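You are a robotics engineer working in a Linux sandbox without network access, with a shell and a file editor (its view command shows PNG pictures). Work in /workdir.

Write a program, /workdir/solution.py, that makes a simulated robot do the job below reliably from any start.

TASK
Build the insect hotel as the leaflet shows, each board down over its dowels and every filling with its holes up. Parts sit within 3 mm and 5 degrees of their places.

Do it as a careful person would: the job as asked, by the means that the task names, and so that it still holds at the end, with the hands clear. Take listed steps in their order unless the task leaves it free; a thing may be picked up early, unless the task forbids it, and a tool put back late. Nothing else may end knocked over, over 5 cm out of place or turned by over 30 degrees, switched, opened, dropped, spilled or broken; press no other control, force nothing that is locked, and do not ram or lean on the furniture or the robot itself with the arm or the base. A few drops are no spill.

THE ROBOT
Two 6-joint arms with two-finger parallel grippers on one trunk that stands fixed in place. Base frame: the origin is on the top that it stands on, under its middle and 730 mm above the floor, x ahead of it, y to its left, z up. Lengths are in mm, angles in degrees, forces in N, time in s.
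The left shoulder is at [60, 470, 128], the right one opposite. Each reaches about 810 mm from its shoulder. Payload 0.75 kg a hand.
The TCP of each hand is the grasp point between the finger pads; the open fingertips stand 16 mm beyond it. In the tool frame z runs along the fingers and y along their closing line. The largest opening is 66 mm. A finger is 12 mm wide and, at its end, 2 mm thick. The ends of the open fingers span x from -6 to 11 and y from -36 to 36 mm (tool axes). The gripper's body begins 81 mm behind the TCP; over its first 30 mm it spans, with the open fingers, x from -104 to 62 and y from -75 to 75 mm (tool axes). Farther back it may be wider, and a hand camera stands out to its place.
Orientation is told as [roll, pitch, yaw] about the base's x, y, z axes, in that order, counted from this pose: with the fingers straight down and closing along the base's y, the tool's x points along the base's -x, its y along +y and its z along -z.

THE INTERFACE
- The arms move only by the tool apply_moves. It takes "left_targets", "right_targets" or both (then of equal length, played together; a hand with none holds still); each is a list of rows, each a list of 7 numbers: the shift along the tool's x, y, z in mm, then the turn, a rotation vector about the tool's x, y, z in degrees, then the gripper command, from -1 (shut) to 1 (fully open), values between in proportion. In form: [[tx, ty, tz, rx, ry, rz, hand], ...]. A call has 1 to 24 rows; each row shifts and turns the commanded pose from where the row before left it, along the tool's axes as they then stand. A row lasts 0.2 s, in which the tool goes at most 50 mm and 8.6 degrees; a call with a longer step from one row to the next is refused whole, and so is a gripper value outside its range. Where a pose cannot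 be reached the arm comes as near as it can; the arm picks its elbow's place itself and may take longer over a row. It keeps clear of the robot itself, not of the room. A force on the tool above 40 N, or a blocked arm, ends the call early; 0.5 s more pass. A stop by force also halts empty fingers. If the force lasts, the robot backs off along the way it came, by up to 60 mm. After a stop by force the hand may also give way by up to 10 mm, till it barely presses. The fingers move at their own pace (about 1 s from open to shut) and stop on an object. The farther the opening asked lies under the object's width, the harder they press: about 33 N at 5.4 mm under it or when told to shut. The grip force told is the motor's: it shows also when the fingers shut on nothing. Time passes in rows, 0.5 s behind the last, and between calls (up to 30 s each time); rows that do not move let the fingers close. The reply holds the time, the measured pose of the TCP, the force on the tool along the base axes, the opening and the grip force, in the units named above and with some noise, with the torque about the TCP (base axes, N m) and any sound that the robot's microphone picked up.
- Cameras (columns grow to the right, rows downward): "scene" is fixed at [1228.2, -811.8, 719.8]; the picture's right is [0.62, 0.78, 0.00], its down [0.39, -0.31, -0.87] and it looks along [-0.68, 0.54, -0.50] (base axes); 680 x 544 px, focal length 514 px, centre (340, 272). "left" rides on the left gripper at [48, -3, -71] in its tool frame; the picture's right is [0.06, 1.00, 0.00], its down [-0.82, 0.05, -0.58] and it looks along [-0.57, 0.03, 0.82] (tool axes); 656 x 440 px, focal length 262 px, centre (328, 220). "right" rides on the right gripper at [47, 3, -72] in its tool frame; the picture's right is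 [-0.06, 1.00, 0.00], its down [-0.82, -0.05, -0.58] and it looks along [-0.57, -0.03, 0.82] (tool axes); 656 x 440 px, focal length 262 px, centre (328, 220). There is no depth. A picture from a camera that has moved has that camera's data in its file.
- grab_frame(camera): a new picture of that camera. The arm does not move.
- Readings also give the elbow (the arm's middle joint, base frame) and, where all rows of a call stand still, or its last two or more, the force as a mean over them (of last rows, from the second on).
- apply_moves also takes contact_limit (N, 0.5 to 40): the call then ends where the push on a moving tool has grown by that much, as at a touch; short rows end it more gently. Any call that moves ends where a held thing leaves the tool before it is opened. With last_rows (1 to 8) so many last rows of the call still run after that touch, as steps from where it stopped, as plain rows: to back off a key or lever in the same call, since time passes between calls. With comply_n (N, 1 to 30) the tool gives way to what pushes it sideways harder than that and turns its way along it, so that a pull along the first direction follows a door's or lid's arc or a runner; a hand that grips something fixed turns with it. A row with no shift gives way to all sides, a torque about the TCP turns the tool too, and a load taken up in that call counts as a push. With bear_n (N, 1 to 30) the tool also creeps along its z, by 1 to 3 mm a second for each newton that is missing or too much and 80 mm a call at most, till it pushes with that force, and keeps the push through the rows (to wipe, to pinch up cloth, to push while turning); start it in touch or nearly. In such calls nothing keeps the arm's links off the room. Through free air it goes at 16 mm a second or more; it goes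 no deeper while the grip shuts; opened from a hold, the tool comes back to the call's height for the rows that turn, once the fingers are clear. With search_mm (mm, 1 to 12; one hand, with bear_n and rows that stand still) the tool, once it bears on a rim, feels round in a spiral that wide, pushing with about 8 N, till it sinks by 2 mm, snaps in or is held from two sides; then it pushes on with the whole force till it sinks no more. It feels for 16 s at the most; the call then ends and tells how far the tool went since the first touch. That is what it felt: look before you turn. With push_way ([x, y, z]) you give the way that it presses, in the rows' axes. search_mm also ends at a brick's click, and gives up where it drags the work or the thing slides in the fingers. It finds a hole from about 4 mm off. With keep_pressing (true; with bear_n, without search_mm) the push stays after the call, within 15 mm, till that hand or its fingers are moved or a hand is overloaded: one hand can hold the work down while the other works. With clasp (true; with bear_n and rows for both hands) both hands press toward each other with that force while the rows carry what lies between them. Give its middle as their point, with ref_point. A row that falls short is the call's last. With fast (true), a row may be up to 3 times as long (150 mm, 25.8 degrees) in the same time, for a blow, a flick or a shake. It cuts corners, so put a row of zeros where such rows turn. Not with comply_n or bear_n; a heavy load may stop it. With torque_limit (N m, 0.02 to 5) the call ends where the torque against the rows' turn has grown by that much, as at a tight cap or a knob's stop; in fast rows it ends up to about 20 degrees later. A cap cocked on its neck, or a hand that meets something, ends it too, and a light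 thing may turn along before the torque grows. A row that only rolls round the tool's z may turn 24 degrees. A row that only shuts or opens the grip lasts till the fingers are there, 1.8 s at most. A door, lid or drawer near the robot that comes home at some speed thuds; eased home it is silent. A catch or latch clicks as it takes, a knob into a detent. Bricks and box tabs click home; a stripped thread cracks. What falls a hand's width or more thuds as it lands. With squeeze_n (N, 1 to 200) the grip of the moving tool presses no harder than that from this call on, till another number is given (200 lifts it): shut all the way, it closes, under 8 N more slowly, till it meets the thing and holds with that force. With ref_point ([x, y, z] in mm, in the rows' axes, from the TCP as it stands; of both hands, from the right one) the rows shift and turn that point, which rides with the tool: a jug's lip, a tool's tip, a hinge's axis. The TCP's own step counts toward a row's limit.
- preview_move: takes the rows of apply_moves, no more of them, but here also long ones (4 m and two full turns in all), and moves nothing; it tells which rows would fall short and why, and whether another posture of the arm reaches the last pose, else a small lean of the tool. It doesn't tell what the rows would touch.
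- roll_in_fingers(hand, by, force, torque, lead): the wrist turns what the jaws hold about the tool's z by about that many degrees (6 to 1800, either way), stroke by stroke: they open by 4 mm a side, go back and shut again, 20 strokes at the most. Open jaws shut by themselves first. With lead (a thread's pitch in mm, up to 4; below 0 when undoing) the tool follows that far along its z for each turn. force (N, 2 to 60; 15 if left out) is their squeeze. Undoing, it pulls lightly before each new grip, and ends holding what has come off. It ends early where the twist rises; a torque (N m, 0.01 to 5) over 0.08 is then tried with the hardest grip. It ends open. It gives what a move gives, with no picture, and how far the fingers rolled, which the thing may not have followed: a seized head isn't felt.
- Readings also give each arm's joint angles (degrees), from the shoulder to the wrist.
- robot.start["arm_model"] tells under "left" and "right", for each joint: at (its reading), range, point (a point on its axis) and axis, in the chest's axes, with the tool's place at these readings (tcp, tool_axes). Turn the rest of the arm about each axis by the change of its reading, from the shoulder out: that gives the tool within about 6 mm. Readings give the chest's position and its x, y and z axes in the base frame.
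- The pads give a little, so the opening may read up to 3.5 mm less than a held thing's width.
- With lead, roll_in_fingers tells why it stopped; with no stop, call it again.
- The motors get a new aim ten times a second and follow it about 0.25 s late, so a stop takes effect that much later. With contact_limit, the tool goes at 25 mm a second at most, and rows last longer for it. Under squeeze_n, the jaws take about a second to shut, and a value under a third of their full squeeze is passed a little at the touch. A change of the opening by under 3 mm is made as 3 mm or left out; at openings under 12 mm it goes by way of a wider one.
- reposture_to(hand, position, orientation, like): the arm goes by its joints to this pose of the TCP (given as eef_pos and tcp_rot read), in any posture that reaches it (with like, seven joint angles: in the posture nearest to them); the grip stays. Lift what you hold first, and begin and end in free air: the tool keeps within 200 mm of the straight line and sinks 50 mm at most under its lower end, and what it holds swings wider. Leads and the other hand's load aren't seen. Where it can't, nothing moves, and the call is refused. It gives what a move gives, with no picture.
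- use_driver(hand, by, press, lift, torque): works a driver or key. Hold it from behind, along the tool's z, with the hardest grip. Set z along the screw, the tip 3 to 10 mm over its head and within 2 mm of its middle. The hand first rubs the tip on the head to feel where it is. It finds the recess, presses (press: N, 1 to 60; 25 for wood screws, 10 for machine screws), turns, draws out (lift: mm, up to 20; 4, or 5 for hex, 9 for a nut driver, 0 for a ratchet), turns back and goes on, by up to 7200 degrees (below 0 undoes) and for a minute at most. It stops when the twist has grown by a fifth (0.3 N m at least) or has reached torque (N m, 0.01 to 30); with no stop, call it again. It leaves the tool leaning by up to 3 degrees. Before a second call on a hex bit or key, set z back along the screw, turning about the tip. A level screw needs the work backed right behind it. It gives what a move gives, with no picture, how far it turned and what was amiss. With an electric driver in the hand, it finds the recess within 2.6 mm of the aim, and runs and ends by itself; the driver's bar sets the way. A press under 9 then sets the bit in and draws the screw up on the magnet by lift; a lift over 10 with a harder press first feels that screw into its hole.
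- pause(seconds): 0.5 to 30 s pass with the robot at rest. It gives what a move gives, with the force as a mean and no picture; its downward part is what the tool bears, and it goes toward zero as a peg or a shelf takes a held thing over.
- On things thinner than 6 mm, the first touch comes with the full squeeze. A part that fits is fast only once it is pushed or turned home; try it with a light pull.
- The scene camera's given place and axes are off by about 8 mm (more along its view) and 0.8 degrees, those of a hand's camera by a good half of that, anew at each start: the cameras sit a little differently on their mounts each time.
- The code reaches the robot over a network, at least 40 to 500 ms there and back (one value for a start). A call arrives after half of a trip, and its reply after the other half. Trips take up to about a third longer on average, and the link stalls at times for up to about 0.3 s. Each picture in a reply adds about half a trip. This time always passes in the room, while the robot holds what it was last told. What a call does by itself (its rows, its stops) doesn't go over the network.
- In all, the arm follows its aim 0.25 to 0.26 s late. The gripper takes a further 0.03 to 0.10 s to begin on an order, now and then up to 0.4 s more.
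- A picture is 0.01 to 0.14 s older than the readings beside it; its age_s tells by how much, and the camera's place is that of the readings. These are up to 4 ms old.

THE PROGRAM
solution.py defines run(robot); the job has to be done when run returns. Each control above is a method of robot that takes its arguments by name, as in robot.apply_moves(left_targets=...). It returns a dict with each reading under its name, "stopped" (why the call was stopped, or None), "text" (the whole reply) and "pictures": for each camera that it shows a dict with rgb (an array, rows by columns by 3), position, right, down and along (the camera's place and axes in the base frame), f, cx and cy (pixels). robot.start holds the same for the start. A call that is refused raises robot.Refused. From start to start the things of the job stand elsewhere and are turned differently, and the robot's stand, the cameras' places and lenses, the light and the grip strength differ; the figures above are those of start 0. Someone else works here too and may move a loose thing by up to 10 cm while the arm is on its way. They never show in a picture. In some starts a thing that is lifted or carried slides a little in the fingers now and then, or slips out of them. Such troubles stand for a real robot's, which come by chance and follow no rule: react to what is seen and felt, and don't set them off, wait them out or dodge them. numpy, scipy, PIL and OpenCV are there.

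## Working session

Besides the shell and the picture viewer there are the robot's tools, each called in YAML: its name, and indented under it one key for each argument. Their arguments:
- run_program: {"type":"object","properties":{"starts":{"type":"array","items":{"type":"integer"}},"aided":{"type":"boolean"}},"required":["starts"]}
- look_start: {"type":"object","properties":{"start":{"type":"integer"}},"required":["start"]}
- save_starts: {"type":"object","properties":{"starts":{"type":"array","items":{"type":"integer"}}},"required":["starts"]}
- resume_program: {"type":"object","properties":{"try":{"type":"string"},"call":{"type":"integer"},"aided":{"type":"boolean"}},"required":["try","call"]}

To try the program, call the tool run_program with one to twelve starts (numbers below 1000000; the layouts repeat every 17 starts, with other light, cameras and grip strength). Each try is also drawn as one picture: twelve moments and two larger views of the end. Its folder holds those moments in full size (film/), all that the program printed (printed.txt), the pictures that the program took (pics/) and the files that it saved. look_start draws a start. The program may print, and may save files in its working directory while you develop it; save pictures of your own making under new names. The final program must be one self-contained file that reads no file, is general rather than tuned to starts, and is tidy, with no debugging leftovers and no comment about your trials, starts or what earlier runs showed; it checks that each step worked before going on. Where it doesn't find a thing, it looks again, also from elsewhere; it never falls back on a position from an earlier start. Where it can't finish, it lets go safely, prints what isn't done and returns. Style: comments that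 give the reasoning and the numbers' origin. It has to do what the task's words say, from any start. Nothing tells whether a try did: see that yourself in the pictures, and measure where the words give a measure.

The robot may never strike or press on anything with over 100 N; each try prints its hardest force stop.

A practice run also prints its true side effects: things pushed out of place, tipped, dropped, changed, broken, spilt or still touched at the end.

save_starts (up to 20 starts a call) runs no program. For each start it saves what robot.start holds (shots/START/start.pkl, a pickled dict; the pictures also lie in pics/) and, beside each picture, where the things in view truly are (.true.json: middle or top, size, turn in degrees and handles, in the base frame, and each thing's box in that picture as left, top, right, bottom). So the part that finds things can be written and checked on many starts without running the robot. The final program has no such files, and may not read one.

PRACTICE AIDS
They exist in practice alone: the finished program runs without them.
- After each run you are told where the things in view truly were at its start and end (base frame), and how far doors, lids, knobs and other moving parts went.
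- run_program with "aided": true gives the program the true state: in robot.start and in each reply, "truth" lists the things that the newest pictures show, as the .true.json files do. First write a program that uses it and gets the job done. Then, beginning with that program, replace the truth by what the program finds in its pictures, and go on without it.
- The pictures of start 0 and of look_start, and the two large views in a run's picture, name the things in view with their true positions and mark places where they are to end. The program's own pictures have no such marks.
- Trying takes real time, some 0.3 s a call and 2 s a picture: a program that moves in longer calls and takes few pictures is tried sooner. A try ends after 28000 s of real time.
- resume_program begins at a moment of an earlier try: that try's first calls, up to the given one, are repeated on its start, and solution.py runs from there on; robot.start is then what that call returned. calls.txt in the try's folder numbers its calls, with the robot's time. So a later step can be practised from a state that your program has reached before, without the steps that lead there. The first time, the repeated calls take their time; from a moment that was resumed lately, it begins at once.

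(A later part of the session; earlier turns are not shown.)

```bash
cd /workdir && sed -n 300,600p src/60_job.py; cat w/dev.py w/e5.py w/mk.sh
```

```text
                arm.slide(at(top + 2, aside))
                self.aim(arm)
                arm.settle(at(top, aside + feel), 0.4, 4)
                if arm.sink(top - bottom) and self.aim(arm) < bottom + 6:
                    break
            else:
                raise Trouble(f'the {kind} does not go in')
        lift = let_go_height(kind)
        while lift > 0 and arm.clearance(arm.joints_for(at(lift - 2)), [self.hotel], arm.opening + 10) > 0.5:
            lift -= 2
        # A filling is drawn into its corner, to leave room for the next.
        arm.slide(at(lift - 1.5, -0.4 * aside), 6, tie=0, rest=2)
        self.let_go(arm)
        arm.rise(55)
        self.check(arm, Thing(SHAPES[kind], goal, kind))

    def measure(self, arm, part):
        """The pose in the hotel's frame at which a part that has been let go truly sits."""
        view, seen = arm.look(), Thing(part.shape, self.hotel.T @ part.T, part.kind)
        fit = refit(self.hotel, [view], self.scene() + [seen], (2, 2, 1.5, 0.4, 0.4, 0.7))
        if fit.share > 0.4:
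            self.hotel.T = fit.T
        seen.T = self.hotel.T @ part.T
        fit = refit(seen, [view], self.scene(), (1.5, 1.5, 5, 2, 2, 1.5))
        if fit.share < 0.45:
            self.lost = self.middle()
            raise Trouble(f'the {part.kind} is not in its place')
        return inv(self.hotel.T) @ fit.T

    def check(self, arm, part):
        """Sees that a part sits, presses it down where it stands proud, and counts it as built."""
        for push in (5, 12, 20, None):
            T = self.measure(arm, part)
            top = SHAPES[part.kind].foot * 0.6 + SIZES[part.kind][2] * Z
            proud = (place(T, top) - place(part.T, top))[:, 2]
            print('RESULT', part.kind, offset(part.T, T), proud.max())
            if proud.max() < 2:
                break
            if push is None or norm((T - part.T)[:2, 3]) > 6:
                self.loose.append(Thing(part.shape, self.hotel.T @ T, part.kind))
                raise Trouble(f'the {part.kind} does not sit')
            self.press(arm, place(self.hotel.T @ T, top[proud > proud.max() - 1.5].mean(0)), push)
        if part.kind not in BOARDS:
            part.T = flat(*place(T, 40 * Z)[:2], bearing(T[:, 0]), THICK)
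        self.built.append(part)
        self.hotel.shape = hotel_shape(self.built)

    def press(self, arm, point, force):
        """Pushes straight down on a point with the shut fingers."""
        back, T = arm.T, shifted(arm.T, point - place(arm.T, TIP))
        arm.grip(0)
        arm.slide(shifted(T, 15 * Z))
        arm.settle(shifted(T, 10 * Z), 1, 2)
        arm.slide(T, 5, tie=0, push=-force * Z, rest=4)
        arm.relax()
        arm.rise(20)
        arm.gap = WIDE
        arm.slide(back)

    # --- Dragging ---

    def drag(self, thing, path, handles):
        """Drags a thing along as much of a path as one grip allows; tells whether that was all of it."""
        holds, widths, costs = map(np.array, zip(*handles))
        costs = costs + self.jitter(len(costs))
        options, best = [], (np.inf,)
        for arm in (self.left, self.right):
            strain = arm.strain(path[:, None] @ holds, -1)
            for h, length in enumerate(np.isfinite(strain).cumprod(0).sum(0)):
                if length > 1:
                    options.append((costs[h] + strain[:length, h].max() - 30 * length, length, h, arm))
        for cost, length, h, arm in sorted(options, key=lambda option: option[0])[:150]:
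            for clear in range(length + 1) if cost < best[0] else ():
                if clear == length or arm.clearance(arm.joints_for(path[clear] @ holds[h]), self.scene(thing), 30) < 10:
                    if clear > 1:
                        best = min(best, (cost + 30 * (length - clear), clear, h, arm), key=lambda option: option[0])
                    break
        if len(best) == 1:
            raise Trouble(f'the {thing.kind} has no handle within reach')
        _, length, h, arm = best
        self.seize(arm, thing, holds[h], widths[h])
        hold, lead = inv(thing.T) @ arm.T, np.zeros(6)
        # The arm is soft, so it is led further by what it lags; it bears down a little, so as to lift nothing.
        for first in [*range(1, length, 3), length - 1, length - 1]:
            poses = [shifted(T, (thing.T - path[0])[2, 3] * Z - 2 * Z) @ hold for T in path[first:min(first + 3, length)]]
            arm.follow([arm.joints_for(twisted(T, lead)) for T in poses], tie=0)
            lead = np.clip(lead + 0.6 * twist_to(arm.T, poses[-1]) * [1, 1, 0, 0, 0, 1], -30, 30)
        end = arm.T @ inv(hold)
        thing.T = flat(*end[:2, 3], bearing(end[:, 0]), thing.T[2, 3])
        self.let_go(arm)
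        arm.rise(70)
        self.locate(thing)
        return length == len(path)

    def route(self, thing, bound, exact=None):
        """The path to the pose that costs least, the way there included; None if it does not pay to move.

        bound gives a least cost for many poses at once, and exact the true cost of one.
        """
        others = self.scene(thing)
        if thing is self.hotel and self.leaflet_home is not None:
            others.append(Thing(LEAFLET, self.leaflet_home))
        outline, centre = (BASE_OUTLINE, MIDDLE) if thing is self.hotel else (np.array(FOOTPRINT), np.array([-92, 0, 0]))
        poses, costs, before = Floor(place(thing.T, centre), self.bench, others, 45).routes(thing.T, outline)
        here, ends = costs.argmin() if len(costs) == 1 else np.flatnonzero((before < 0) & np.isfinite(costs))[0], np.isfinite(costs)
        totals = np.full(len(costs), np.inf)
        totals[ends] = costs[ends] + bound(poses[ends])
        best = (costs[here] + exact(poses[here]) if exact else totals[here]) - 120, here
        for _ in range(25):
            end = totals.argmin()
            if totals[end] >= best[0] - 30:
                break
            best = min(best, (costs[end] + exact(poses[end]) if exact else totals[end], end))
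            totals[norm(place(poses[end], outline[0].tolist() + [0]) - poses[:, :3] @ np.r_[outline[0], 0, 1], axis=1)
                   + norm(poses[:, :3, 3] - poses[end, :3, 3], axis=1) < 45] = np.inf
        path = [best[1]]
        while before[path[-1]] >= 0:
            path.append(before[path[-1]])
        if len(path) == 1:
            return None
        # The grid's steps are smoothed by a running mean.
        steps = np.c_[poses[path[::-1], :2] @ np.r_[centre, 1], np.unwrap(bearing(poses[path[::-1], :, 0].T), period=360)]
        steps[1:-1] = (steps[:-2] + steps[1:-1] + steps[2:]) / 3
        return np.array([flat(*step, thing.T[2, 3]) @ pose(-centre) for step in steps])

    def hotel_route(self, arm):
        """Where to drag the hotel so that this arm can put in as many as may be of the next parts."""
        numbers = range(len(self.built), len(WALLS) if len(self.built) < len(WALLS) else len(GOALS))
        shoulder = SHOULDER[arm.side] * [1, 1, 0]

        def total(costs):
            stuck = np.maximum.accumulate(np.isinf(costs))
            return np.where(stuck, 250, 4 * costs).sum(0) + 5000 * stuck[0]

        def farther(poses):
            """A drag ends up to 12 mm short."""
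            poses = poses.copy()
            poses[..., :3, 3] += 12 * unit(poses[..., :3, 3] - shoulder)
            return poses

        def bound(poses):
            # Only the distance from the shoulder and the turn against that direction matter.
            away = poses[:, :3, 3] - shoulder
            polar = np.c_[norm(away, axis=1) / 8, wrap(bearing(poses[:, :, 0].T) - bearing(away.T)) / 7.5].round()
            _, first, index = np.unique(polar, axis=0, return_index=True, return_inverse=True)
            costs = []
            for n in numbers:
                kind, goal = GOALS[n]
                fit = fitting_grips(n)
                strain = put_strain(arm, kind, farther(poses[first])[:, None] @ goal @ GRIPS[kind].T[fit])
                costs.append((strain + GRIPS[kind].cost[fit]).min(1))
            return total(np.array(costs))[index.ravel()]

        def exact(T):
            T, things = farther(T), self.scene(self.hotel)
            return total(np.array([(put_costs(arm, n, T, things) + GRIPS[GOALS[n][0]].cost).min() for n in numbers]))

        return self.route(self.hotel, bound, exact)

    def bring_hotel(self):
        path = self.hotel_route(self.worker())
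        return path is None or self.drag(self.hotel, path, hotel_handles(self.built))

    def leaflet_route(self):
        """Where to push the leaflet if it stands in the way of the left upper arm, which lies low when it reaches far."""
        shoulder = SHOULDER['left'][:2]
        ways = unit([point[:2] - shoulder for point in [self.places[2]] + [part.T[:3, 3] for part in self.loose]])
        arm = np.concatenate([shoulder + reach * ways for reach in range(100, 341, 40)])
        edge = np.array([np.r_[y * Y + 295 * LEAN, 1] for y in range(-210, 211, 35)])

        def room(poses):
            return KDTree(arm).query(np.swapaxes(poses[..., :2, :] @ edge.T, -1, -2))[0].min(-1)

        if room(self.leaflet.T) < 60:
            return self.route(self.leaflet, lambda poses: 30 * np.maximum(95 - room(poses), 0))
        return None

    def clear_leaflet(self):
        path = self.leaflet and self.leaflet_route()
        if path is not None:
            self.leaflet_home = self.leaflet.T if self.leaflet_home is None else self.leaflet_home
            self.drag(self.leaflet, path, leaflet_handles())
        return path is None

    def return_leaflet(self):
        def astray(poses):
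            corners = np.c_[FOOTPRINT, np.zeros(4), np.ones(4)].T
            return norm((poses - self.leaflet_home)[..., :2, :] @ corners, axis=-2).max(-1)

        if self.leaflet_home is None or astray(self.leaflet.T) < 28:
            self.leaflet_home = None
            return True
        path = self.route(self.leaflet, lambda poses: 30 * astray(poses))
        if path is None:
            raise Trouble('the way back is barred for the leaflet')
        self.drag(self.leaflet, path, leaflet_handles())
        return False

    # --- The steps ---

    def jitter(self, count):
        """After a failure the costs are shaken, so that the next try goes another way."""
        return np.random.default_rng(self.failures).uniform(0, 8 * self.failures, count)

    def worker(self):
        """The boards stand on the robot's right, the fillings on its left."""
        return self.right if len(self.built) < len(WALLS) else self.left

    def next_move(self, arm):
        n = len(self.built)
        kind, goal = GOALS[n]
        at_goal = put_costs(arm, n, self.hotel.T, self.scene(self.hotel))
        at_goal += self.jitter(len(at_goal))
        moves = [Planner(arm, part, self.hotel.T @ goal, at_goal, self.spots(arm, part), self.scene(part)).first_move()
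                 for part in self.loose if part.kind == kind]
        return min(filter(None, moves), key=lambda move: move.cost, default=None)

    def advance(self):
        """Makes one move towards the next goal; tells whether its part is built in."""
        kind, arm = GOALS[len(self.built)][0], self.worker()
        if not any(part.kind == kind for part in self.loose):
            self.find(kind)
        move = self.next_move(arm)
        if not move:
            self.bring_hotel()
            move = self.next_move(arm)
        if not move:
            raise Trouble(f'the {kind} cannot be brought to its place')
        self.take(arm, move.part, move.grip, move.skew)
        if move.last:
            self.insert(arm, inv(self.hotel.T) @ move.T)
        else:
            self.set_down(arm, move.T)
        return move.last

    def lay_aside(self, arm):
        """Puts the held part down at a free spot, upright if that can be done."""
        rests = [flat(*spot[:2], yaw, spot[2]) @ rest for spot in self.spots(arm, arm.held) for stance in STANCES
                 if stance.kind == arm.held.kind for rest in stance.rests for yaw in range(0, 360, 15)]
        holds = np.reshape(rests, (-1, 4, 4)) @ inv(arm.held.T)
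        costs = arm.strain(holds, -3) + 100 * (1 - np.reshape(rests, (-1, 4, 4))[:, 2, 2])
        for n in np.argsort(costs)[:np.isfinite(costs).sum()]:
            if arm.clearance(arm.joints_for(holds[n]), self.scene()) > 5:
                return self.set_down(arm, rests[n])
        raise Trouble('there is nowhere to put the part down')

    def recover(self):
        """Gets the hand free and empty, and looks where the hotel is."""
        arm = self.arm
        if arm.held and arm.opening < abs(arm.held.T[1, :3]) @ SIZES[arm.held.kind] / 2:
            arm.held, self.lost = None, arm.T[:3, 3]
        if not arm.held and arm.gap == 0:
            self.let_go(arm)
        arm.rise(max(190 - arm.T[2, 3], 1))
        if arm.held:
            self.lay_aside(arm)
        arm.gap = WIDE
        self.locate(self.hotel)

    def persist(self, step):
        """Repeats a step till it tells that it is done; after trouble, from a clean state."""
        self.failures, trouble = 0, None
        for _ in range(14):
            try:
                if trouble:
                    self.recover()
                trouble = None
                if step():
                    return
            except Trouble as error:
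                print('TROUBLE', len(self.built), error)
                self.failures, trouble = self.failures + 1, error
        raise trouble or Trouble('the step does not come to an end')

    def build(self):
        while len(self.built) < len(GOALS):
            if len(self.built) == len(WALLS):
                self.persist(self.clear_leaflet)
            if len(self.built) in (0, len(WALLS)):
                self.persist(self.bring_hotel)
            self.persist(self.advance)

# ===== dev harness =====
import pickle,sys,types,os,time
np.set_printoptions(suppress=True,precision=1,linewidth=190)
_m=types.ModuleType(__name__);_m.__dict__.update(globals());sys.modules[__name__]=_m
LOG=None
def log(*a):
    global LOG
    if LOG is None: LOG=open('log.txt','w',buffering=1)
    _print(f'[{Spy.n} {Spy.t:.0f}s]',*a,file=LOG)
_print=print
def print(*a): _print(*a);log('>>',*a)
class Spy:
    n=0;t=0;last=None
    def __init__(s,r): s.r=r;s.start=r.start;s.Refused=r.Refused
    def __getattr__(s,name):
        def f(**k):
            Spy.last=r=getattr(s.r,name)(**k);Spy.n+=1;Spy.t=r.get('clock',Spy.t)
            extra=[l for l in r['text'].split('\n') if not l.startswith(('left_','right_','clock','chest','taken')) and 'joints allow' not in l]
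            if r.get('stopped') or extra: log('TEXT',r.get('stopped'),extra)
            return r
        return f
    def __reduce__(s): return (int,())
_m.Spy=Spy
def overlay(v,things,others=()):
    im=np.clip(v.rgb,0,255).astype('u1').copy()
    for t in things:
        P,uv,ac,ch=v.marks(t,[o for o in [*things,*others] if o is not t])
        if len(P):
            d,ok=v.seek(uv,ac,ch,2)
            for u,g in zip(uv,ok&(abs(d)<1)): cv2.circle(im,tuple((u*16).round().astype(int)),12,(0,255,0) if g else (255,0,255),-1,cv2.LINE_AA,4)
    return im
_refit=refit;_k=[0]
def refit(thing,views,others,spread,*a,**k):
    f=_refit(thing,views,others,spread,*a,**k);_k[0]+=1;name=f'{Spy.n:04d}_{_k[0]%10}'
    log('fit',name,thing.kind,offset(thing.T,f.T),f.count,round(f.share,2))
    os.makedirs('ov',exist_ok=True);cv2.imwrite(f'ov/{name}.jpg',overlay(views[-1],[Thing(thing.shape,f.T)],[o for o in others if o is not thing])[...,::-1])
    return f
_follow=Arm.follow
def follow(s,path,*a,**k):
    r=_follow(s,path,*a,**k);log(s.side[0],sys._getframe(1).f_code.co_name,len(path),s.T[:3,3].round(),'err',twist_to(s.pose_at(path[-1]),s.T),'dq',(100*(s.q-path[-1])).round().astype(int),'F',s.force,'op',s.opening,r or '');return r
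Arm.follow=follow
SHOTS=[]
_view=Arm.view
def _snap(s,_o=Arm.snap):
    r=_o(s);SHOTS.append((Spy.n,s.side,r[1].copy(),r[2],s.pose_at(r[1]),s.mount.copy(),s.balance.copy()));pickle.dump(SHOTS,open('shots.pk','wb'));return r
Arm.snap=_snap
_sink=Arm.sink
def sink(s,depth,*a):
    T=s.T;r=_sink(s,depth,*a);log(s.side[0],'sink',round(depth,1),r,twist_to(T,s.T),'F',s.force);return r
Arm.sink=sink
_grip=Arm.grip
def grip(s,gap,**k): _grip(s,gap,**k);log(s.side[0],'grip',round(gap,1),s.opening)
Arm.grip=grip
_persist=Job.persist
def persist(s,step):
    log('STEP',step.__name__,len(s.built));_persist(s,step);save(s)
    if len(s.built)>=globals().get('UPTO',99): raise Trouble('UPTO')
Job.persist=persist
_take=Job.take
def take(s,arm,part,g,k):
    G=GRIPS[part.kind];log('TAKE',part.kind,part.T[:3,3],part.T[:3,2],'grip',g,place(G.T[g],TIP),'way',(part.T@G.T[g])[:3,2],'skew',SKEWS[k],'fam',G.family[g]);_take(s,arm,part,g,k)
Job.take=take
_aim=Job.aim
def aim(s,arm,*a):
    r=_aim(s,arm,*a);kind,goal=GOALS[len(s.built)];P=inv(s.hotel.T)@arm.T@arm.held.T
    log('AIM foot',P[:3,3]-goal[:3,3],'up',np.degrees(P[:2,2]),'yaw',round(wrap(bearing(P[:,0])-bearing(goal[:,0]),90),1),'max',round(r,1));return r
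Job.aim=aim
def save(job):
    pickle.dump(job,open(f'ck{Spy.n:04d}.pk','wb'));log('CHECKPOINT',Spy.n)
def start(robot):
    spy=Spy(robot);_m.__dict__.update(globals());sys.modules[__name__]=_m
    if robot.start.get('clock',9)<0.1 and len(robot.start.get('pictures',{}))==3: return Job(spy),True
    job=pickle.load(open(RESUME,'rb'));job.robot=job.left.robot=job.right.robot=spy;Spy.n=int(RESUME[-7:-3])
    return job,False
def run(robot):
    job,new=start(robot)
    try:
        if new:
            job.prepare();job.explore();save(job);print(len(job.loose),dict(job.missing(SIZES)),len(job.mats))
        job.build();job.persist(job.return_leaflet);job.park(job.left);job.park(job.right)
    except Trouble as e: print('END',e)
#!/bin/bash
# mk.sh experiment.py [checkpoint] [upto]
cd /workdir; cat src/*.py w/dev.py $1 > solution.py; echo "RESUME='/workdir/$2';UPTO=${3:-99}" >> solution.py; python3 -m py_compile solution.py && echo ok
```

```bash
cd /workdir && cat src/30_vision.py
```

```text
# ---------------------------------------------------------------------------------------------
# Seeing: models of the things are fitted to the edges in the hand cameras' pictures
# ---------------------------------------------------------------------------------------------

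def tint(rgb):
    """Two colour ratios and a lightly weighted brightness, as logarithms: shade moves only the last."""
    log = np.log(np.asarray(rgb, np.float32) + 6)
    return np.stack([log[..., 0] - log[..., 1], log[..., 1] - log[..., 2], 0.3 * log[..., 1]], -1)


# Typical colours of upward faces; each camera's cast is taken off by way of the bench top.
PAINT = {name: tint(rgb) for name, rgb in {
    'bench': (190, 163, 118), 'mat': (95, 108, 118), 'card': (205, 200, 190), 'back': (128, 82, 60),
    'pine': (220, 190, 135), 'red': (185, 70, 55), 'green': (70, 115, 70), 'block': (200, 150, 93),
    'brick': (195, 104, 72), 'sleeve': (175, 131, 80), 'cane': (135, 115, 68), 'bark': (65, 50, 38),
    'grain': (222, 192, 133), 'finger': (45, 44, 44)}.items()}


def unlike(tints, paint):
    """Distance from a paint in the colour ratios, in units of their usual scatter."""
    ratios = (PAINT[paint] if isinstance(paint, str) else paint)[:2]
    return norm(tints[..., :2] - ratios, axis=-1) / (0.04 + 0.1 * norm(ratios))


def strokes(a, b, step):
    """Evenly spaced points of a segment, each with the segment's direction."""
    a, b = np.array(a, float), np.array(b, float)
    n = max(1, round(norm(b - a) / step))
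    return [(a + (b - a) * (i + 0.5) / n, unit(b - a)) for i in range(n)]


class Solid:
    """A convex body: its bounding planes, their colours and points along its edges."""

    def __init__(self, points, paint, top=None, step=4.0):
        hull = ConvexHull(points)
        self.points = hull.points[hull.vertices]
        self.centre = self.points.mean(0)
        self.radius = norm(self.points - self.centre, axis=1).max()
        self.planes = hull.equations[np.unique(hull.equations.round(4), axis=0, return_index=True)[1]]
        self.tints = np.where(abs(self.planes[:, 2:3]) > 0.99, PAINT[top or paint], PAINT[paint])
        edges = []
        for f, corners in enumerate(hull.simplices):
            for k, g in enumerate(hull.neighbors[f]):
                n1, n2 = hull.equations[[f, g], :3]
                if g > f and n1 @ n2 < 0.9999:
                    edges += [(*s, n1, n2) for s in strokes(*hull.points[np.delete(corners, k)], step)]
        self.edges = np.array(edges)


def prism(outline, z0, z1, paint, **options):
    return Solid([(x, y, z) for x, y in outline for z in (z0, z1)], paint, **options)


def rectangle(length, width):
    return np.array([(1, 1), (-1, 1), (-1, -1), (1, -1)]) * [length / 2, width / 2]


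def circle(radius, n, centre=(0, 0)):
    a = np.arange(n) * 2 * np.pi / n
    return radius * np.c_[np.cos(a), np.sin(a)] + centre


class Shape:
    """Solids, the middles of holes in a top or bottom, and drawn edges: (point, direction, normal, change of tint)."""

    def __init__(self, solids, drawn=(), hulls=None, holes=()):
        self.solids, self.hulls, self.holes = solids, hulls or solids, np.reshape(holes, (-1, 3))
        self.foot = np.array([p for s in solids[:1] for p in s.points if p[2] < 1])
        self.drawn = np.array(drawn).reshape(-1, 4, 3)
        self.edges = np.concatenate([s.edges for s in solids] + [np.zeros((0, 4, 3))])


class Thing:
    def __init__(self, shape, T, kind=None):
        self.shape, self.T, self.kind = shape, T, kind


def depth_in(things, points, reach=30):
    """How deep each point lies in the things; negative outside them, and told only within reach."""
    deepest = np.full(len(points), -float(reach))
    for thing in things:
        local = place(inv(thing.T), points)
        for solid in thing.shape.hulls:
            near = norm(local - solid.centre, axis=1) < solid.radius + reach
            if near.any():
                depth = -(local[near] @ solid.planes[:, :3].T + solid.planes[:, 3]).max(1)
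                deepest[near] = np.maximum(deepest[near], depth)
    return deepest


def sample(image, uv):
    if not len(uv):
        return np.zeros(uv.shape[:-1] + image.shape[2:])
    grid = uv.astype(np.float32).reshape(len(uv), -1, 2)
    found = cv2.remap(image, grid, None, cv2.INTER_LINEAR, borderMode=cv2.BORDER_REPLICATE)
    return found.reshape(uv.shape[:-1] + image.shape[2:])


class View:
    """A picture with the true place of its camera and the part of it that the fingers hide."""

    def __init__(self, picture, T, balance=0.0):
        self.rgb = np.asarray(picture['rgb'], np.float32)
        self.f, self.c = picture['f'], np.array([picture['cx'], picture['cy']]) - 0.5
        self.T, self.balance = T, balance
        self.hidden = np.zeros(self.rgb.shape[:2], np.uint8)
        # Beyond the bench's edge, things stand against the pale floor and not against wood.
        tints = tint(cv2.blur(self.rgb, (3, 3))) - balance
        pale = (unlike(tints, 'card') < 2.6) & (tints[..., 2] > PAINT['bench'][2] - 0.15)
        self.pale = cv2.dilate(cv2.erode(np.float32(pale), np.ones((3, 3))), np.ones((11, 11)))

    def hide(self, points):
        uv = np.clip(self.project(points)[0], -5000, 5000)
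        outline = cv2.convexHull(uv.round().astype(np.int32))
        cv2.fillConvexPoly(self.hidden, outline, 1)
        cv2.polylines(self.hidden, [outline], True, 1, 9)

    def project(self, points):
        q = place(inv(self.T), points)
        return self.c + self.f * q[..., :2] / np.maximum(q[..., 2:], 1.0), q[..., 2]

    def shows(self, uv, depth):
        h, w = self.hidden.shape
        inside = (depth > 12) & (uv > 3).all(-1) & (uv < [w - 4, h - 4]).all(-1)
        at = np.where(inside[..., None], uv, 0).round().astype(int)
        return inside & (self.hidden[at[..., 1], at[..., 0]] == 0)

    def cast(self, things, uv):
        """Depth and tint that the model predicts at these pixels."""
        rays = np.c_[(uv - self.c) / self.f, np.ones(len(uv))] @ self.T[:3, :3].T
        depth = self.T[2, 3] / np.maximum(-rays[:, 2], 1e-3)
        colour = np.where(sample(self.pale, uv)[:, None] > 0.5, PAINT['card'], PAINT['bench'])
        for thing in things:
            eye, local = place(inv(thing.T), self.T[:3, 3]), rays @ thing.T[:3, :3]
            ways = unit(local)
            for solid in thing.shape.solids:
                to = solid.centre - eye
                near = np.flatnonzero(to @ to - (ways @ to)**2 < solid.radius**2)
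                slope = local[near] @ solid.planes[:, :3].T
                t = -(solid.planes[:, :3] @ eye + solid.planes[:, 3]) / np.where(abs(slope) < 1e-9, 1e-9, slope)
                enter = np.where(slope < 0, t, -1e9)
                face, enter = enter.argmax(1), enter.max(1)
                hit = (enter < np.where(slope < 0, 1e9, t).min(1)) & (enter > 0) & (enter < depth[near])
                depth[near[hit]] = enter[hit]
                # The light comes from above: a wall is about a third darker than a top.
                shade = 0.12 * (solid.planes[face[hit], :3] @ thing.T[2, :3] - 1)
                colour[near[hit]] = solid.tints[face[hit]] + np.outer(shade, Z)
        return depth, colour

    def marks(self, thing, others):
        """The thing's edge points that should show: model point, pixel, normal, change of tint."""
        edges, drawn = thing.shape.edges, thing.shape.drawn
        eye = place(inv(thing.T), self.T[:3, 3])
        front1, front2 = (((eye - edges[:, 0]) * edges[:, k]).sum(1) > 0 for k in (2, 3))
        sharp = (edges[:, 2] * edges[:, 3]).sum(1) < 0.6
        edges = edges[(front1 != front2) | (front1 & front2 & sharp)]
        drawn = drawn[(unit(eye - drawn[:, 0]) * drawn[:, 2]).sum(1) > 0.3]
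        both = np.concatenate([edges, drawn])
        uv, depth = self.project(place(thing.T, both[:, 0]))
        keep = np.flatnonzero(self.shows(uv, depth))
        both, uv, depth = both[keep], uv[keep], depth[keep]
        along = unit(self.project(place(thing.T, both[:, 0] + 0.1 * both[:, 1]))[0] - uv)
        across = along[:, ::-1] * [1, -1]
        far, colour = self.cast([thing, *others], np.concatenate([uv, uv + 1.5 * across, uv - 1.5 * across]))
        colour = colour.reshape(3, -1, 3)
        change = np.where((keep < len(edges))[:, None], colour[1] - colour[2], both[:, 3])
        good = (far[:len(uv)] > depth - 0.7) & (norm(change, axis=1) > 0.04)
        return both[good, 0], uv[good], across[good], change[good]

    def holes(self, thing, others):
        """For each hole that should show, whether it is darker than the face around it."""
        holes = thing.shape.holes
        facing = unit(place(inv(thing.T), self.T[:3, 3]) - holes)[:, 2] * np.where(holes[:, 2] > 1, 1, -1)
        ring = np.pad(np.r_[circle(1.5, 4), circle(5.3, 8)], ((0, 0), (0, 1)))
        uv, depth = self.project(place(thing.T, holes[:, None] + ring))
        # A hole has to be some pixels across to be told.
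        keep = self.shows(uv, depth).all(1) & (5 * facing * self.f / np.maximum(depth[:, 0], 1) > 1.8)
        if not keep.any():
            return np.zeros(0, bool)
        light = np.sort(sample(self.rgb, uv[keep]).sum(2)[:, :4])[:, 0], sample(self.rgb, uv[keep]).sum(2)[:, 4:]
        free = self.cast(others, uv[keep, 0])[0] > depth[keep, 0] - 1
        return (light[0] < 0.75 * np.median(light[1], 1))[free]

    def seek(self, uv, across, change, radius):
        """For each mark, how far across it the best edge with the expected change of tint lies."""
        t = np.arange(-radius - 2, radius + 2.01, 0.5)
        line = uv[:, None] + t[None, :, None] * across[:, None]
        along = (across[:, ::-1] * [1, -1])[:, None]
        profile = sum(sample(self.rgb, line + k * along) for k in (-1, 0, 1)) / 3
        tints = tint(profile)
        step = tints[:, 8:] - tints[:, :-8]
        slope = norm(profile[:, 5:-3] - profile[:, 3:-5], axis=2)
        t = t[4:-4]
        agree = np.clip((unit(step) * unit(change)[:, None]).sum(2), 0, 1)**2
        size = np.minimum(norm(step, axis=2) / norm(change, axis=1)[:, None], 1)
        peak = np.zeros(slope.shape, bool)
        peak[:, 1:-1] = (slope[:, 1:-1] >= slope[:, 2:]) & (slope[:, 1:-1] >= slope[:, :-2])
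        score = peak * np.sqrt(slope) * agree * size * np.exp(-0.5 * (t / radius)**2)
        i, j = np.arange(len(uv)), np.clip(score.argmax(1), 1, len(t) - 2)
        before, top, after = slope[i, j - 1], slope[i, j], slope[i, j + 1]
        return t[j] + 0.25 * (after - before) / np.maximum(2 * top - before - after, 1e-3), score[i, j] > 0.8


class Fit:
    """Fits a thing's pose to its edges in some views.

    spread says how far the pose may be off, along and about its own axes. The result is the pose T,
    its information matrix, the number of marks that should show, those found and their share.
    """

    def __init__(self, thing, views, others, spread, radii=(8, 4, 2.5, 2), prior=None):
        others = [o for o in others if o is not thing]
        prior = thing.T if prior is None else prior
        trial, pull = Thing(thing.shape, thing.T), np.diag(1 / np.square(spread))
        self.T, self.info, self.count, self.share = thing.T, np.zeros((6, 6)), 0, 0.0
        self.found = np.zeros((0, 3))
        for radius in radii:
            found, self.count = [], 0
            for view in views:
                points, uv, across, change = view.marks(trial, others)
                if len(points):
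                    t, ok = view.seek(uv, across, change, radius)
                    found.append((view, points[ok], (uv + t[:, None] * across)[ok], across[ok]))
                    self.count += len(points)
            if not found:
                return
            for scale in np.array([0.5, 0.25, 0.25]) * radius:
                miss, slopes = (np.concatenate(part) for part in zip(*(self.misses(trial.T, *f) for f in found)))
                # Neighbouring marks share their errors, so each counts as good to 0.6 px only.
                weights = 1 / (1 + (miss / scale)**2) / max(0.6, scale)**2
                self.info = slopes.T @ (weights[:, None] * slopes)
                push = slopes.T @ (weights * miss) + pull @ offset(trial.T, prior)
                trial.T = nudged(trial.T, np.linalg.solve(self.info + pull, push))
        self.found = np.concatenate([points for _, points, *_ in found])[abs(miss) < 1.0]
        self.T, self.share = trial.T, len(self.found) / self.count

    @staticmethod
    def misses(T, view, points, uv, across):
        seen, depth = view.project(place(T, points))
        pulled = np.c_[across * view.f, -(across * (seen - view.c)).sum(1)] / depth[:, None]
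        pulled = pulled @ view.T[:3, :3].T @ T[:3, :3]
        return ((uv - seen) * across).sum(1), np.c_[pulled, np.radians(np.cross(points, pulled))]
```

```bash
cd /workdir && cat src/40_find.py
```

```text
# ---------------------------------------------------------------------------------------------
# Finding things anywhere: the pictures are laid flat at the height of a thing's top, where that
# top has its true outline and the same place in all of them.
# ---------------------------------------------------------------------------------------------

class Plan:
    """A square patch of the bench as a grid; columns run along x and rows along y."""

    def __init__(self, centre, span, cell):
        self.cell, self.corner = cell, np.array(centre[:2], float) - span
        steps = np.arange(0, 2 * span, cell)
        self.xy = np.dstack(np.meshgrid(steps, steps)) + self.corner

    def tints(self, view, z):
        uv, depth = view.project(np.dstack([self.xy, np.full(self.xy.shape[:2], z)]))
        return tint(sample(view.rgb, uv)) - np.float32(view.balance), view.shows(uv, depth)

    def cells(self, xy):
        return (np.asarray(xy)[..., :2] - self.corner) / self.cell


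def colour_cast(view, centre):
    """The commonest colour around the work, nearest to that of wood, is the bench's."""
    tints, seen = Plan(centre, 350, 4).tints(view, 0)
    tints, mode = tints[seen], PAINT['bench']
    for width in [0.12] * 4 + [0.04] * 8:
        weights = np.exp(-0.5 * (norm(tints[:, :2] - mode[:2], axis=1) / width)**2) + 1e-12
        mode = np.average(tints, 0, weights)
    return mode - PAINT['bench']


def evidence(plan, views, stance, ground):
    """Maps of how surely each cell has the colour of this top, and an edge of it facing each of 16 ways."""
    paint, z, inside, edges, count = stance.tint, ground + stance.height, 0, 0, 0.5
    # A flat top is lit better than what lies beside it; the other tops are darker than the bench.
    light = 20 if stance.kind not in ROUND or paint[2] > PAINT['bench'][2] else -10
    ways = circle(1, 16).astype(np.float32)
    for view in views:
        tints, seen = plan.tints(view, z)
        seen = cv2.erode(seen.astype(np.uint8), np.ones((3, 3))).astype(np.float32)
        distance = unlike(cv2.GaussianBlur(tints, (0, 0), 0.7), paint)
        field = cv2.GaussianBlur(light * tints[..., 2] - np.minimum(distance, 4), (0, 0), 0.8)
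        slope = np.dstack([cv2.Sobel(field, cv2.CV_32F, *d) for d in ((1, 0), (0, 1))]) / -8
        size = norm(slope, axis=2, keepdims=True) + 1e-6
        edges = edges + seen[..., None] * np.minimum(size / 0.3, 1) * np.maximum(slope @ ways.T / size, 0)**6
        inside = inside + seen * np.exp(-0.5 * (distance / 1.5)**2)
        count = count + seen
    return inside / count, np.moveaxis(edges / count[..., None], 2, 0).copy()


def spot(plan, maps, stance, most):
    """The best matches of a stance's outline in the maps: (score, x, y, yaw)."""
    pad = int(norm(stance.outline, axis=1).max() / plan.cell) + 2
    inside, edges = np.pad(maps[0], pad), np.pad(maps[1], ((0, 0), (pad, pad), (pad, pad)))
    n = len(plan.xy)

    def read(image, point):
        column, row = np.round(point[:2] / plan.cell).astype(int) + pad
        return image[row:row + n, column:column + n]

    corners = np.c_[stance.outline, np.zeros(len(stance.outline))]
    sides = list(zip(corners, np.roll(corners, -1, 0)))
    best, best_yaw = np.zeros((n, n)), np.zeros((n, n))
    for yaw in np.arange(0, stance.period, 100 / pad):
        R, rim, fill = rot('z', yaw), 0, 0
        for a, b in sides:
            # All sides weigh alike, so that a board's short ends tell its length.
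            marks = strokes(R @ a, R @ b, max(norm(b - a) / 6, 5))
            facing = edges[round((bearing(marks[0][1]) - 90) / 22.5) % 16]
            rim = rim + sum(read(facing, p) for p, _ in marks) / len(marks)
            fill = fill + read(inside, R @ (0.35 * a + 0.35 * b)) + read(inside, R @ (0.45 * a + 0.1 * b))
        score = rim * fill / (2 * len(sides)**2)
        best_yaw[score > best] = yaw
        best = np.maximum(best, score)
    peaks = np.argwhere((best == cv2.dilate(best, np.ones((7, 7)))) & (best > 0.04))
    found = [(best[r, c], *plan.xy[r, c], best_yaw[r, c]) for r, c in peaks]
    return sorted(found, reverse=True)[:most]


def stamped(plan, votes, outline, yaws):
    """The poses, best first, at which an outline has the most votes inside and the fewest around it."""
    outline = np.pad(outline, ((0, 0), (0, 1)))
    middle, found = outline.mean(0), []
    half = int(norm(outline - middle, axis=1).max() / plan.cell) + 5
    for yaw in yaws:
        R, stamp = rot('z', yaw), np.zeros((2 * half + 1,) * 2, np.uint8)
        cv2.fillPoly(stamp, [(((outline - middle) @ R.T)[:, :2] / plan.cell + half).round().astype(np.int32)], 1)
        score = cv2.filter2D(votes, -1, 2.0 * stamp - cv2.dilate(stamp, np.ones((9, 9))), borderType=cv2.BORDER_CONSTANT)
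        row, column = np.unravel_index(score.argmax(), score.shape)
        found.append((score.max(), flat(*plan.xy[row, column] - (R @ middle)[:2], yaw)))
    peaks = [f for i, f in enumerate(found) if f[0] >= max(found[i - 1][0], found[(i + 1) % len(found)][0])]
    return [T for _, T in sorted(peaks, key=lambda f: -f[0])]


def find_base(view, centre):
    """The back board in a single picture whose camera may be some degrees off."""
    plan = Plan(centre, 330, 5)
    tints, seen = plan.tints(view, THICK)
    brown = (unlike(tints, 'back') < 1.6) & (tints[..., 2] < PAINT['bench'][2] - 0.08)
    fits = [Fit(Thing(BARE, T), [view], [], (30, 30, 30, 4, 4, 8), (14, 10, 6, 4, 2.5, 2))
            for T in stamped(plan, seen * (2.0 * brown - 1), BASE_OUTLINE, range(0, 360, 6))[:3]]
    return max(fits, key=lambda fit: fit.share * min(fit.count, 150))


def mat_votes(plan, views):
    """For each cell, from -1 where it shows the bench to 1 where it shows a blue-grey mat."""
    blue = bench = 0
    for view in views:
        tints, seen = plan.tints(view, MAT)
        blue = blue + (seen & (unlike(tints, 'mat') < 2.2) & (tints[..., 2] < PAINT['bench'][2]))
        bench = bench + (seen & (unlike(tints, 'bench') < 1.5))
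    return (2 * blue - bench) / np.maximum(2 * blue + bench, 1)


def spot_mats(views, centre):
    """Roughly where the two mats lie, from the robot's right to its left."""
    plan = Plan(centre, 560, 5)
    share = np.maximum(mat_votes(plan, views), 0)
    for view in views:
        # The boards hide much of their mat, so the green of the roof boards counts for it too.
        tints, seen = plan.tints(view, 40)
        share += 3 / len(views) * (seen & (unlike(tints, 'green') < 2.2))
    share = cv2.GaussianBlur(share, (0, 0), 20)
    share[norm(plan.xy - centre[:2], axis=2) > 450] = 0
    places = []
    for _ in range(2):
        places.append(np.r_[plan.xy[np.unravel_index(share.argmax(), share.shape)], 0])
        share[norm(plan.xy - places[-1][:2], axis=2) < 350] = -1
    return sorted(places, key=lambda p: p[1])


def find_mat(views, centre, outline):
    plan = Plan(centre, 300, 4)
    mat = Thing(Shape([prism(outline, 0, MAT, 'mat', step=8)]),
                stamped(plan, mat_votes(plan, views), outline, range(0, 180, 3))[0], 'mat')
    fit = Fit(mat, views, [], (6, 6, 0.1, 0.01, 0.01, 3), (10, 6, 4))
    mat.T = fit.T
    return mat if fit.share > 0.15 else None


def fit_fingers(picture, mount, gap):
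    """How the camera truly sits on the tool, from the outline of the fingers."""
    high = pose(1000 * Z)
    view, fingers = View(picture, high @ mount), Thing(finger_edges(gap), high)
    points, _, across, change = view.marks(fingers, [])
    light = cv2.GaussianBlur(tint(view.rgb)[..., 2], (0, 0), 2.5)
    slope = np.dstack([cv2.Sobel(light, cv2.CV_32F, *d) for d in ((1, 0), (0, 1))])
    sideways = np.arange(-10, 10.1, 0.8)
    shifts = np.stack(np.meshgrid(sideways, sideways, np.arange(-20, 21, 2)), -1).reshape(-1, 3) @ mount[:3, :3].T
    uv = view.project(place(high, points) + shifts[:, None])[0]
    score = np.clip((sample(slope, uv) * across).sum(2) * np.sign(change[:, 2]), -0.15, 0.15).mean(1)
    fingers.T = shifted(high, shifts[score.argmax()])
    fit = Fit(fingers, [view], [], (5, 5, 5, 0.4, 0.4, 0.4), (6, 4, 2.5), prior=high)
    fit.T = inv(view.T) @ fit.T
    return fit


def whitener(info, shift, angle):
    """Scales a twist to units of its error, given a fit's information and what the model leaves out."""
    covariance = inv(info + 1e-4 * np.eye(6)) + np.diag(np.repeat([shift, angle], 3)**2)
    return inv(np.linalg.cholesky(covariance))


def calibrate(arms, sightings, hotel):
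    """Sets the arms' joint offsets and camera mounts so that all sightings of the hotel agree.

    A sighting is (arm, joint readings, the hotel's pose in the camera's frame, information).
    Returns the hotel's pose and each sighting's misfit in units of its error.
    """
    scales = [whitener(info, 0.5, 0.12) for *_, info in sightings]
    finger_scales = [whitener(arm.fingers.info, 0.1, 0.02) for arm in arms]

    def unpack(x):
        for arm, part in zip(arms, x[3:].reshape(-1, 12)):
            arm.offsets, arm.mount = part[:6], nudged(MOUNT[arm.side], part[6:])
        return flat(*x[:3])

    def misfits(x):
        T = unpack(x)
        rows = [scale @ offset(seen, inv(arm.pose_at(q) @ arm.mount) @ T)
                for (arm, q, seen, _), scale in zip(sightings, scales)]
        rows += [scale @ offset(arm.fingers.T, inv(arm.mount)) for arm, scale in zip(arms, finger_scales)]
        # The readings are some degrees off, the mounts some millimetres and tenths of a degree.
        return np.r_[np.ravel(rows), (x[3:].reshape(-1, 12) / ([2] * 6 + [2.6, 2.6, 5] + [0.35] * 3)).ravel()]

    x = np.r_[hotel[:2, 3], bearing(hotel[:, 0]),
              np.ravel([np.r_[arm.offsets, offset(MOUNT[arm.side], arm.mount)] for arm in arms])]
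    x = least_squares(misfits, x, loss='soft_l1', f_scale=2, max_nfev=25).x
    return unpack(x), misfits(x)[:6 * len(sightings)].reshape(-1, 6)


def overlap(a, b):
    """How far two things reach into each other."""
    def core(thing):
        solid = thing.shape.solids[0]
        return place(thing.T, np.concatenate([solid.centre + k * (solid.edges[::3, 0] - solid.centre) for k in (0.5, 1)]))
    if norm(a.T[:2, 3] - b.T[:2, 3]) > 260:
        return -100.0
    return max(depth_in([a], core(b)).max(), depth_in([b], core(a)).max())


class Reading:
    """One explanation of what stands at a place, judged in each picture by its edges and its holes."""

    def __init__(self, kind, T, views, others):
        self.thing = thing = Thing(SHAPES[kind], T, kind)
        lean = 1.5 if kind in BOARDS else 5
        thing.T = Fit(thing, views, others, (4, 4, 3, lean, lean, 4), (5, 3, 2)).T
        # The cameras' places are a little off, each in its own way.
        fits = [Fit(thing, [view], others, (1, 1, 1, 0.3, 0.3, 0.3), (3, 2)) for view in views]
        found = np.concatenate([fit.found for fit in fits])
        self.count = sum(fit.count for fit in fits)
        self.share = len(found) / max(self.count, 1)
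        self.holes = np.concatenate([view.holes(thing, others) for view in views])
        # From afar holes are easily missed, so one that shows outweighs three that don't.
        self.worth = 2 * len(found) - self.count + 13 * self.holes.sum() - 3 * len(self.holes)
        # Boards of a kind differ in nothing but their length, so both ends have to show.
        self.whole = all((found[:, 0] * end > 0.45 * SIZES[kind][0]).sum() > 3 for end in (1, -1)) or kind not in BOARDS
        foot = place(thing.T, thing.shape.solids[0].points)[:, 2].min()
        self.good = self.share > 0.6 and self.count > 25 and self.whole and -6 < foot < MAT + 7


def readings(stance, T, views, others):
    """The best explanation by a stance: any way round, and if need be leaning, as on a mat's edge."""
    def best(poses):
        return max((Reading(stance.kind, P, views, others) for P in poses), key=lambda reading: reading.worth)
    reading = best([T @ stance.rests[0]])
    if stance.upright and stance.kind not in BOARDS and 0.3 < reading.share < 0.85:
        top = place(T, stance.height * Z)
        leaning = best([twisted(T, np.r_[0, 0, 0, T[:3, :2] @ way, ], top) for way in circle(14, 4)])
        reading = max(reading, leaning, key=lambda r: r.worth)
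    if reading.share > 0.35 and len(SHAPES[stance.kind].holes) and not (len(reading.holes) and reading.holes.all()):
        base = reading.thing.T @ inv(stance.rests[0])
        reading = max(reading, best([base @ rest for rest in stance.rests]), key=lambda r: r.worth)
    return reading


def survey(views, wanted, known, centre, span, stances=STANCES):
    """Finds up to wanted[kind] parts of each kind that are not among the known things."""
    plan, maps, guesses = Plan(centre, span, 2), {}, []
    mats = [thing for thing in known if thing.kind == 'mat']
    solid = [thing for thing in known if thing.kind != 'mat']
    for stance in stances:
        for ground in (0, MAT) if wanted.get(stance.kind) else ():
            key = tuple(stance.tint), ground + stance.height
            if key not in maps:
                maps[key] = evidence(plan, views, stance, ground)
            for score, x, y, yaw in spot(plan, maps[key], stance, 8):
                on_mat = depth_in(mats, [(x, y, MAT / 2)])[0] > 0 or depth_in(mats, place(
                    flat(x, y, yaw), np.c_[stance.outline, [MAT / 2] * len(stance.outline)])).mean() > 0
                if not mats or on_mat == (ground > 0):
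                    T = flat(x, y, yaw, ground)
                    guesses.append((score, stance, T, Thing(SHAPES[stance.kind], T @ stance.rests[0])))
    guesses.sort(key=lambda guess: -guess[0])
    found = []
    while guesses:
        # The best guess competes with those that would take its place.
        first = guesses[0]
        rivals = [g for g in guesses if g[0] > 0.5 * first[0] and overlap(g[3], first[3]) > 4][:5]
        guesses = [g for g in guesses[1:] if all(g is not rival for rival in rivals)]
        options = [readings(stance, T, views, found + known) for _, stance, T, _ in rivals]
        options = [r for r in options if r.good and all(overlap(r.thing, other) < 2.5 for other in found + solid)]
        if options:
            reading = max(options, key=lambda r: r.worth)
            found.append(reading.thing)
            reading.thing.score = (first[0], reading.share, reading.count, reading.worth)
            guesses = [g for g in guesses if overlap(g[3], reading.thing) < 4]
        if all(sum(thing.kind == kind for thing in found) >= n for kind, n in wanted.items()):
            break
    return found


def find_leaflet(views, centre):
    """The pose that puts the leaflet's white margin on white, and the bench around it on wood."""
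    margin = [y * Y + 10 * LEAN for y in np.linspace(-200, 200, 9)] + [y * Y + 285 * LEAN for y in (-130, 0, 130)]
    margin += [y * Y + h * LEAN for y in (-200, 200) for h in (40, 90, 150, 220, 280)]
    around = [y * Y + 12 * X for y in np.linspace(-200, 200, 9)]
    around += [y * Y + h * LEAN for y in (-225, 225) for h in (0, 20, 50)]
    tests = []
    for view in views:
        tints = cv2.GaussianBlur(tint(view.rgb), (0, 0), 1.5) - view.balance
        white = (unlike(tints, 'card') < 2.2) & (tints[..., 2] > PAINT['bench'][2] - 0.12)
        sign = cv2.GaussianBlur(np.float32(white) - (unlike(tints, 'bench') < 1.5), (0, 0), 2)
        tests += [(view, margin, sign), (view, around, -sign)]
    grid = np.pad(Plan(centre, 300, 12).xy.reshape(-1, 1, 2), ((0, 0), (0, 0), (0, 1)))
    found = []
    for yaw in range(-90, 91, 3):
        score = 0
        for view, points, sign in tests:
            uv, depth = view.project(grid + place(flat(0, 0, yaw), points))
            score = score + (sample(sign, uv) * view.shows(uv, depth)).sum(1)
        found.append((score.max(), flat(*grid[score.argmax(), 0, :2], yaw)))
    score, T = max(found, key=lambda f: f[0])
    return Thing(LEAFLET, T, 'leaflet') if score > 15 else None


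def refit(thing, views, others, spread, radii=(10, 6, 3, 2)):
    """Fits a thing where it is expected; if that fails, from guesses around that place too."""
    best = Fit(thing, views, others, spread, radii)
    others = [o for o in others if o is not thing]
    for times in (1.5, 3):
        if best.share > 0.6:
            break
        for twist in np.r_[np.diag(spread), -np.diag(spread)] * times:
            if abs(twist).max() >= 2:
                fit = Fit(Thing(thing.shape, nudged(thing.T, twist)), views, others, spread, radii)
                if fit.share * min(fit.count, best.count + 5) > (best.share + 0.03) * best.count:
                    best = fit
    return best


def hunt(thing, view, others):
    """Fits a large thing that may have been pushed some way across the bench."""
    others = [o for o in others if o is not thing]
    tints = cv2.GaussianBlur(tint(view.rgb), (0, 0), 2)
    shifts = np.pad(Plan((0, 0), 130, 5).xy.reshape(-1, 1, 2), ((0, 0), (0, 0), (0, 1)))
    found = []
    for yaw in range(-60, 61, 4):
        T = twisted(thing.T, np.r_[0, 0, 0, 0, 0, yaw], place(thing.T, thing.shape.solids[0].centre))
        points, _, across, change = (part[::3] for part in view.marks(Thing(thing.shape, T), []))
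        uv, depth = view.project(place(T, points) + shifts)
        if len(points):
            step = ((sample(tints, uv + 3 * across) - sample(tints, uv - 3 * across)) * unit(change)).sum(2)
            score = (np.clip(step, -0.15, 0.15) * view.shows(uv, depth)).sum(1)
            found.append((score.max(), shifted(T, shifts[score.argmax(), 0])))
    guesses = [thing.T] + [T for _, T in sorted(found, key=lambda f: -f[0])[:4]]
    fits = [Fit(Thing(thing.shape, T), [view], others, (8, 8, 3, 0.7, 0.7, 4), (10, 6, 3, 2)) for T in guesses]
    return max(fits, key=lambda fit: fit.share * min(fit.count, 150))
```

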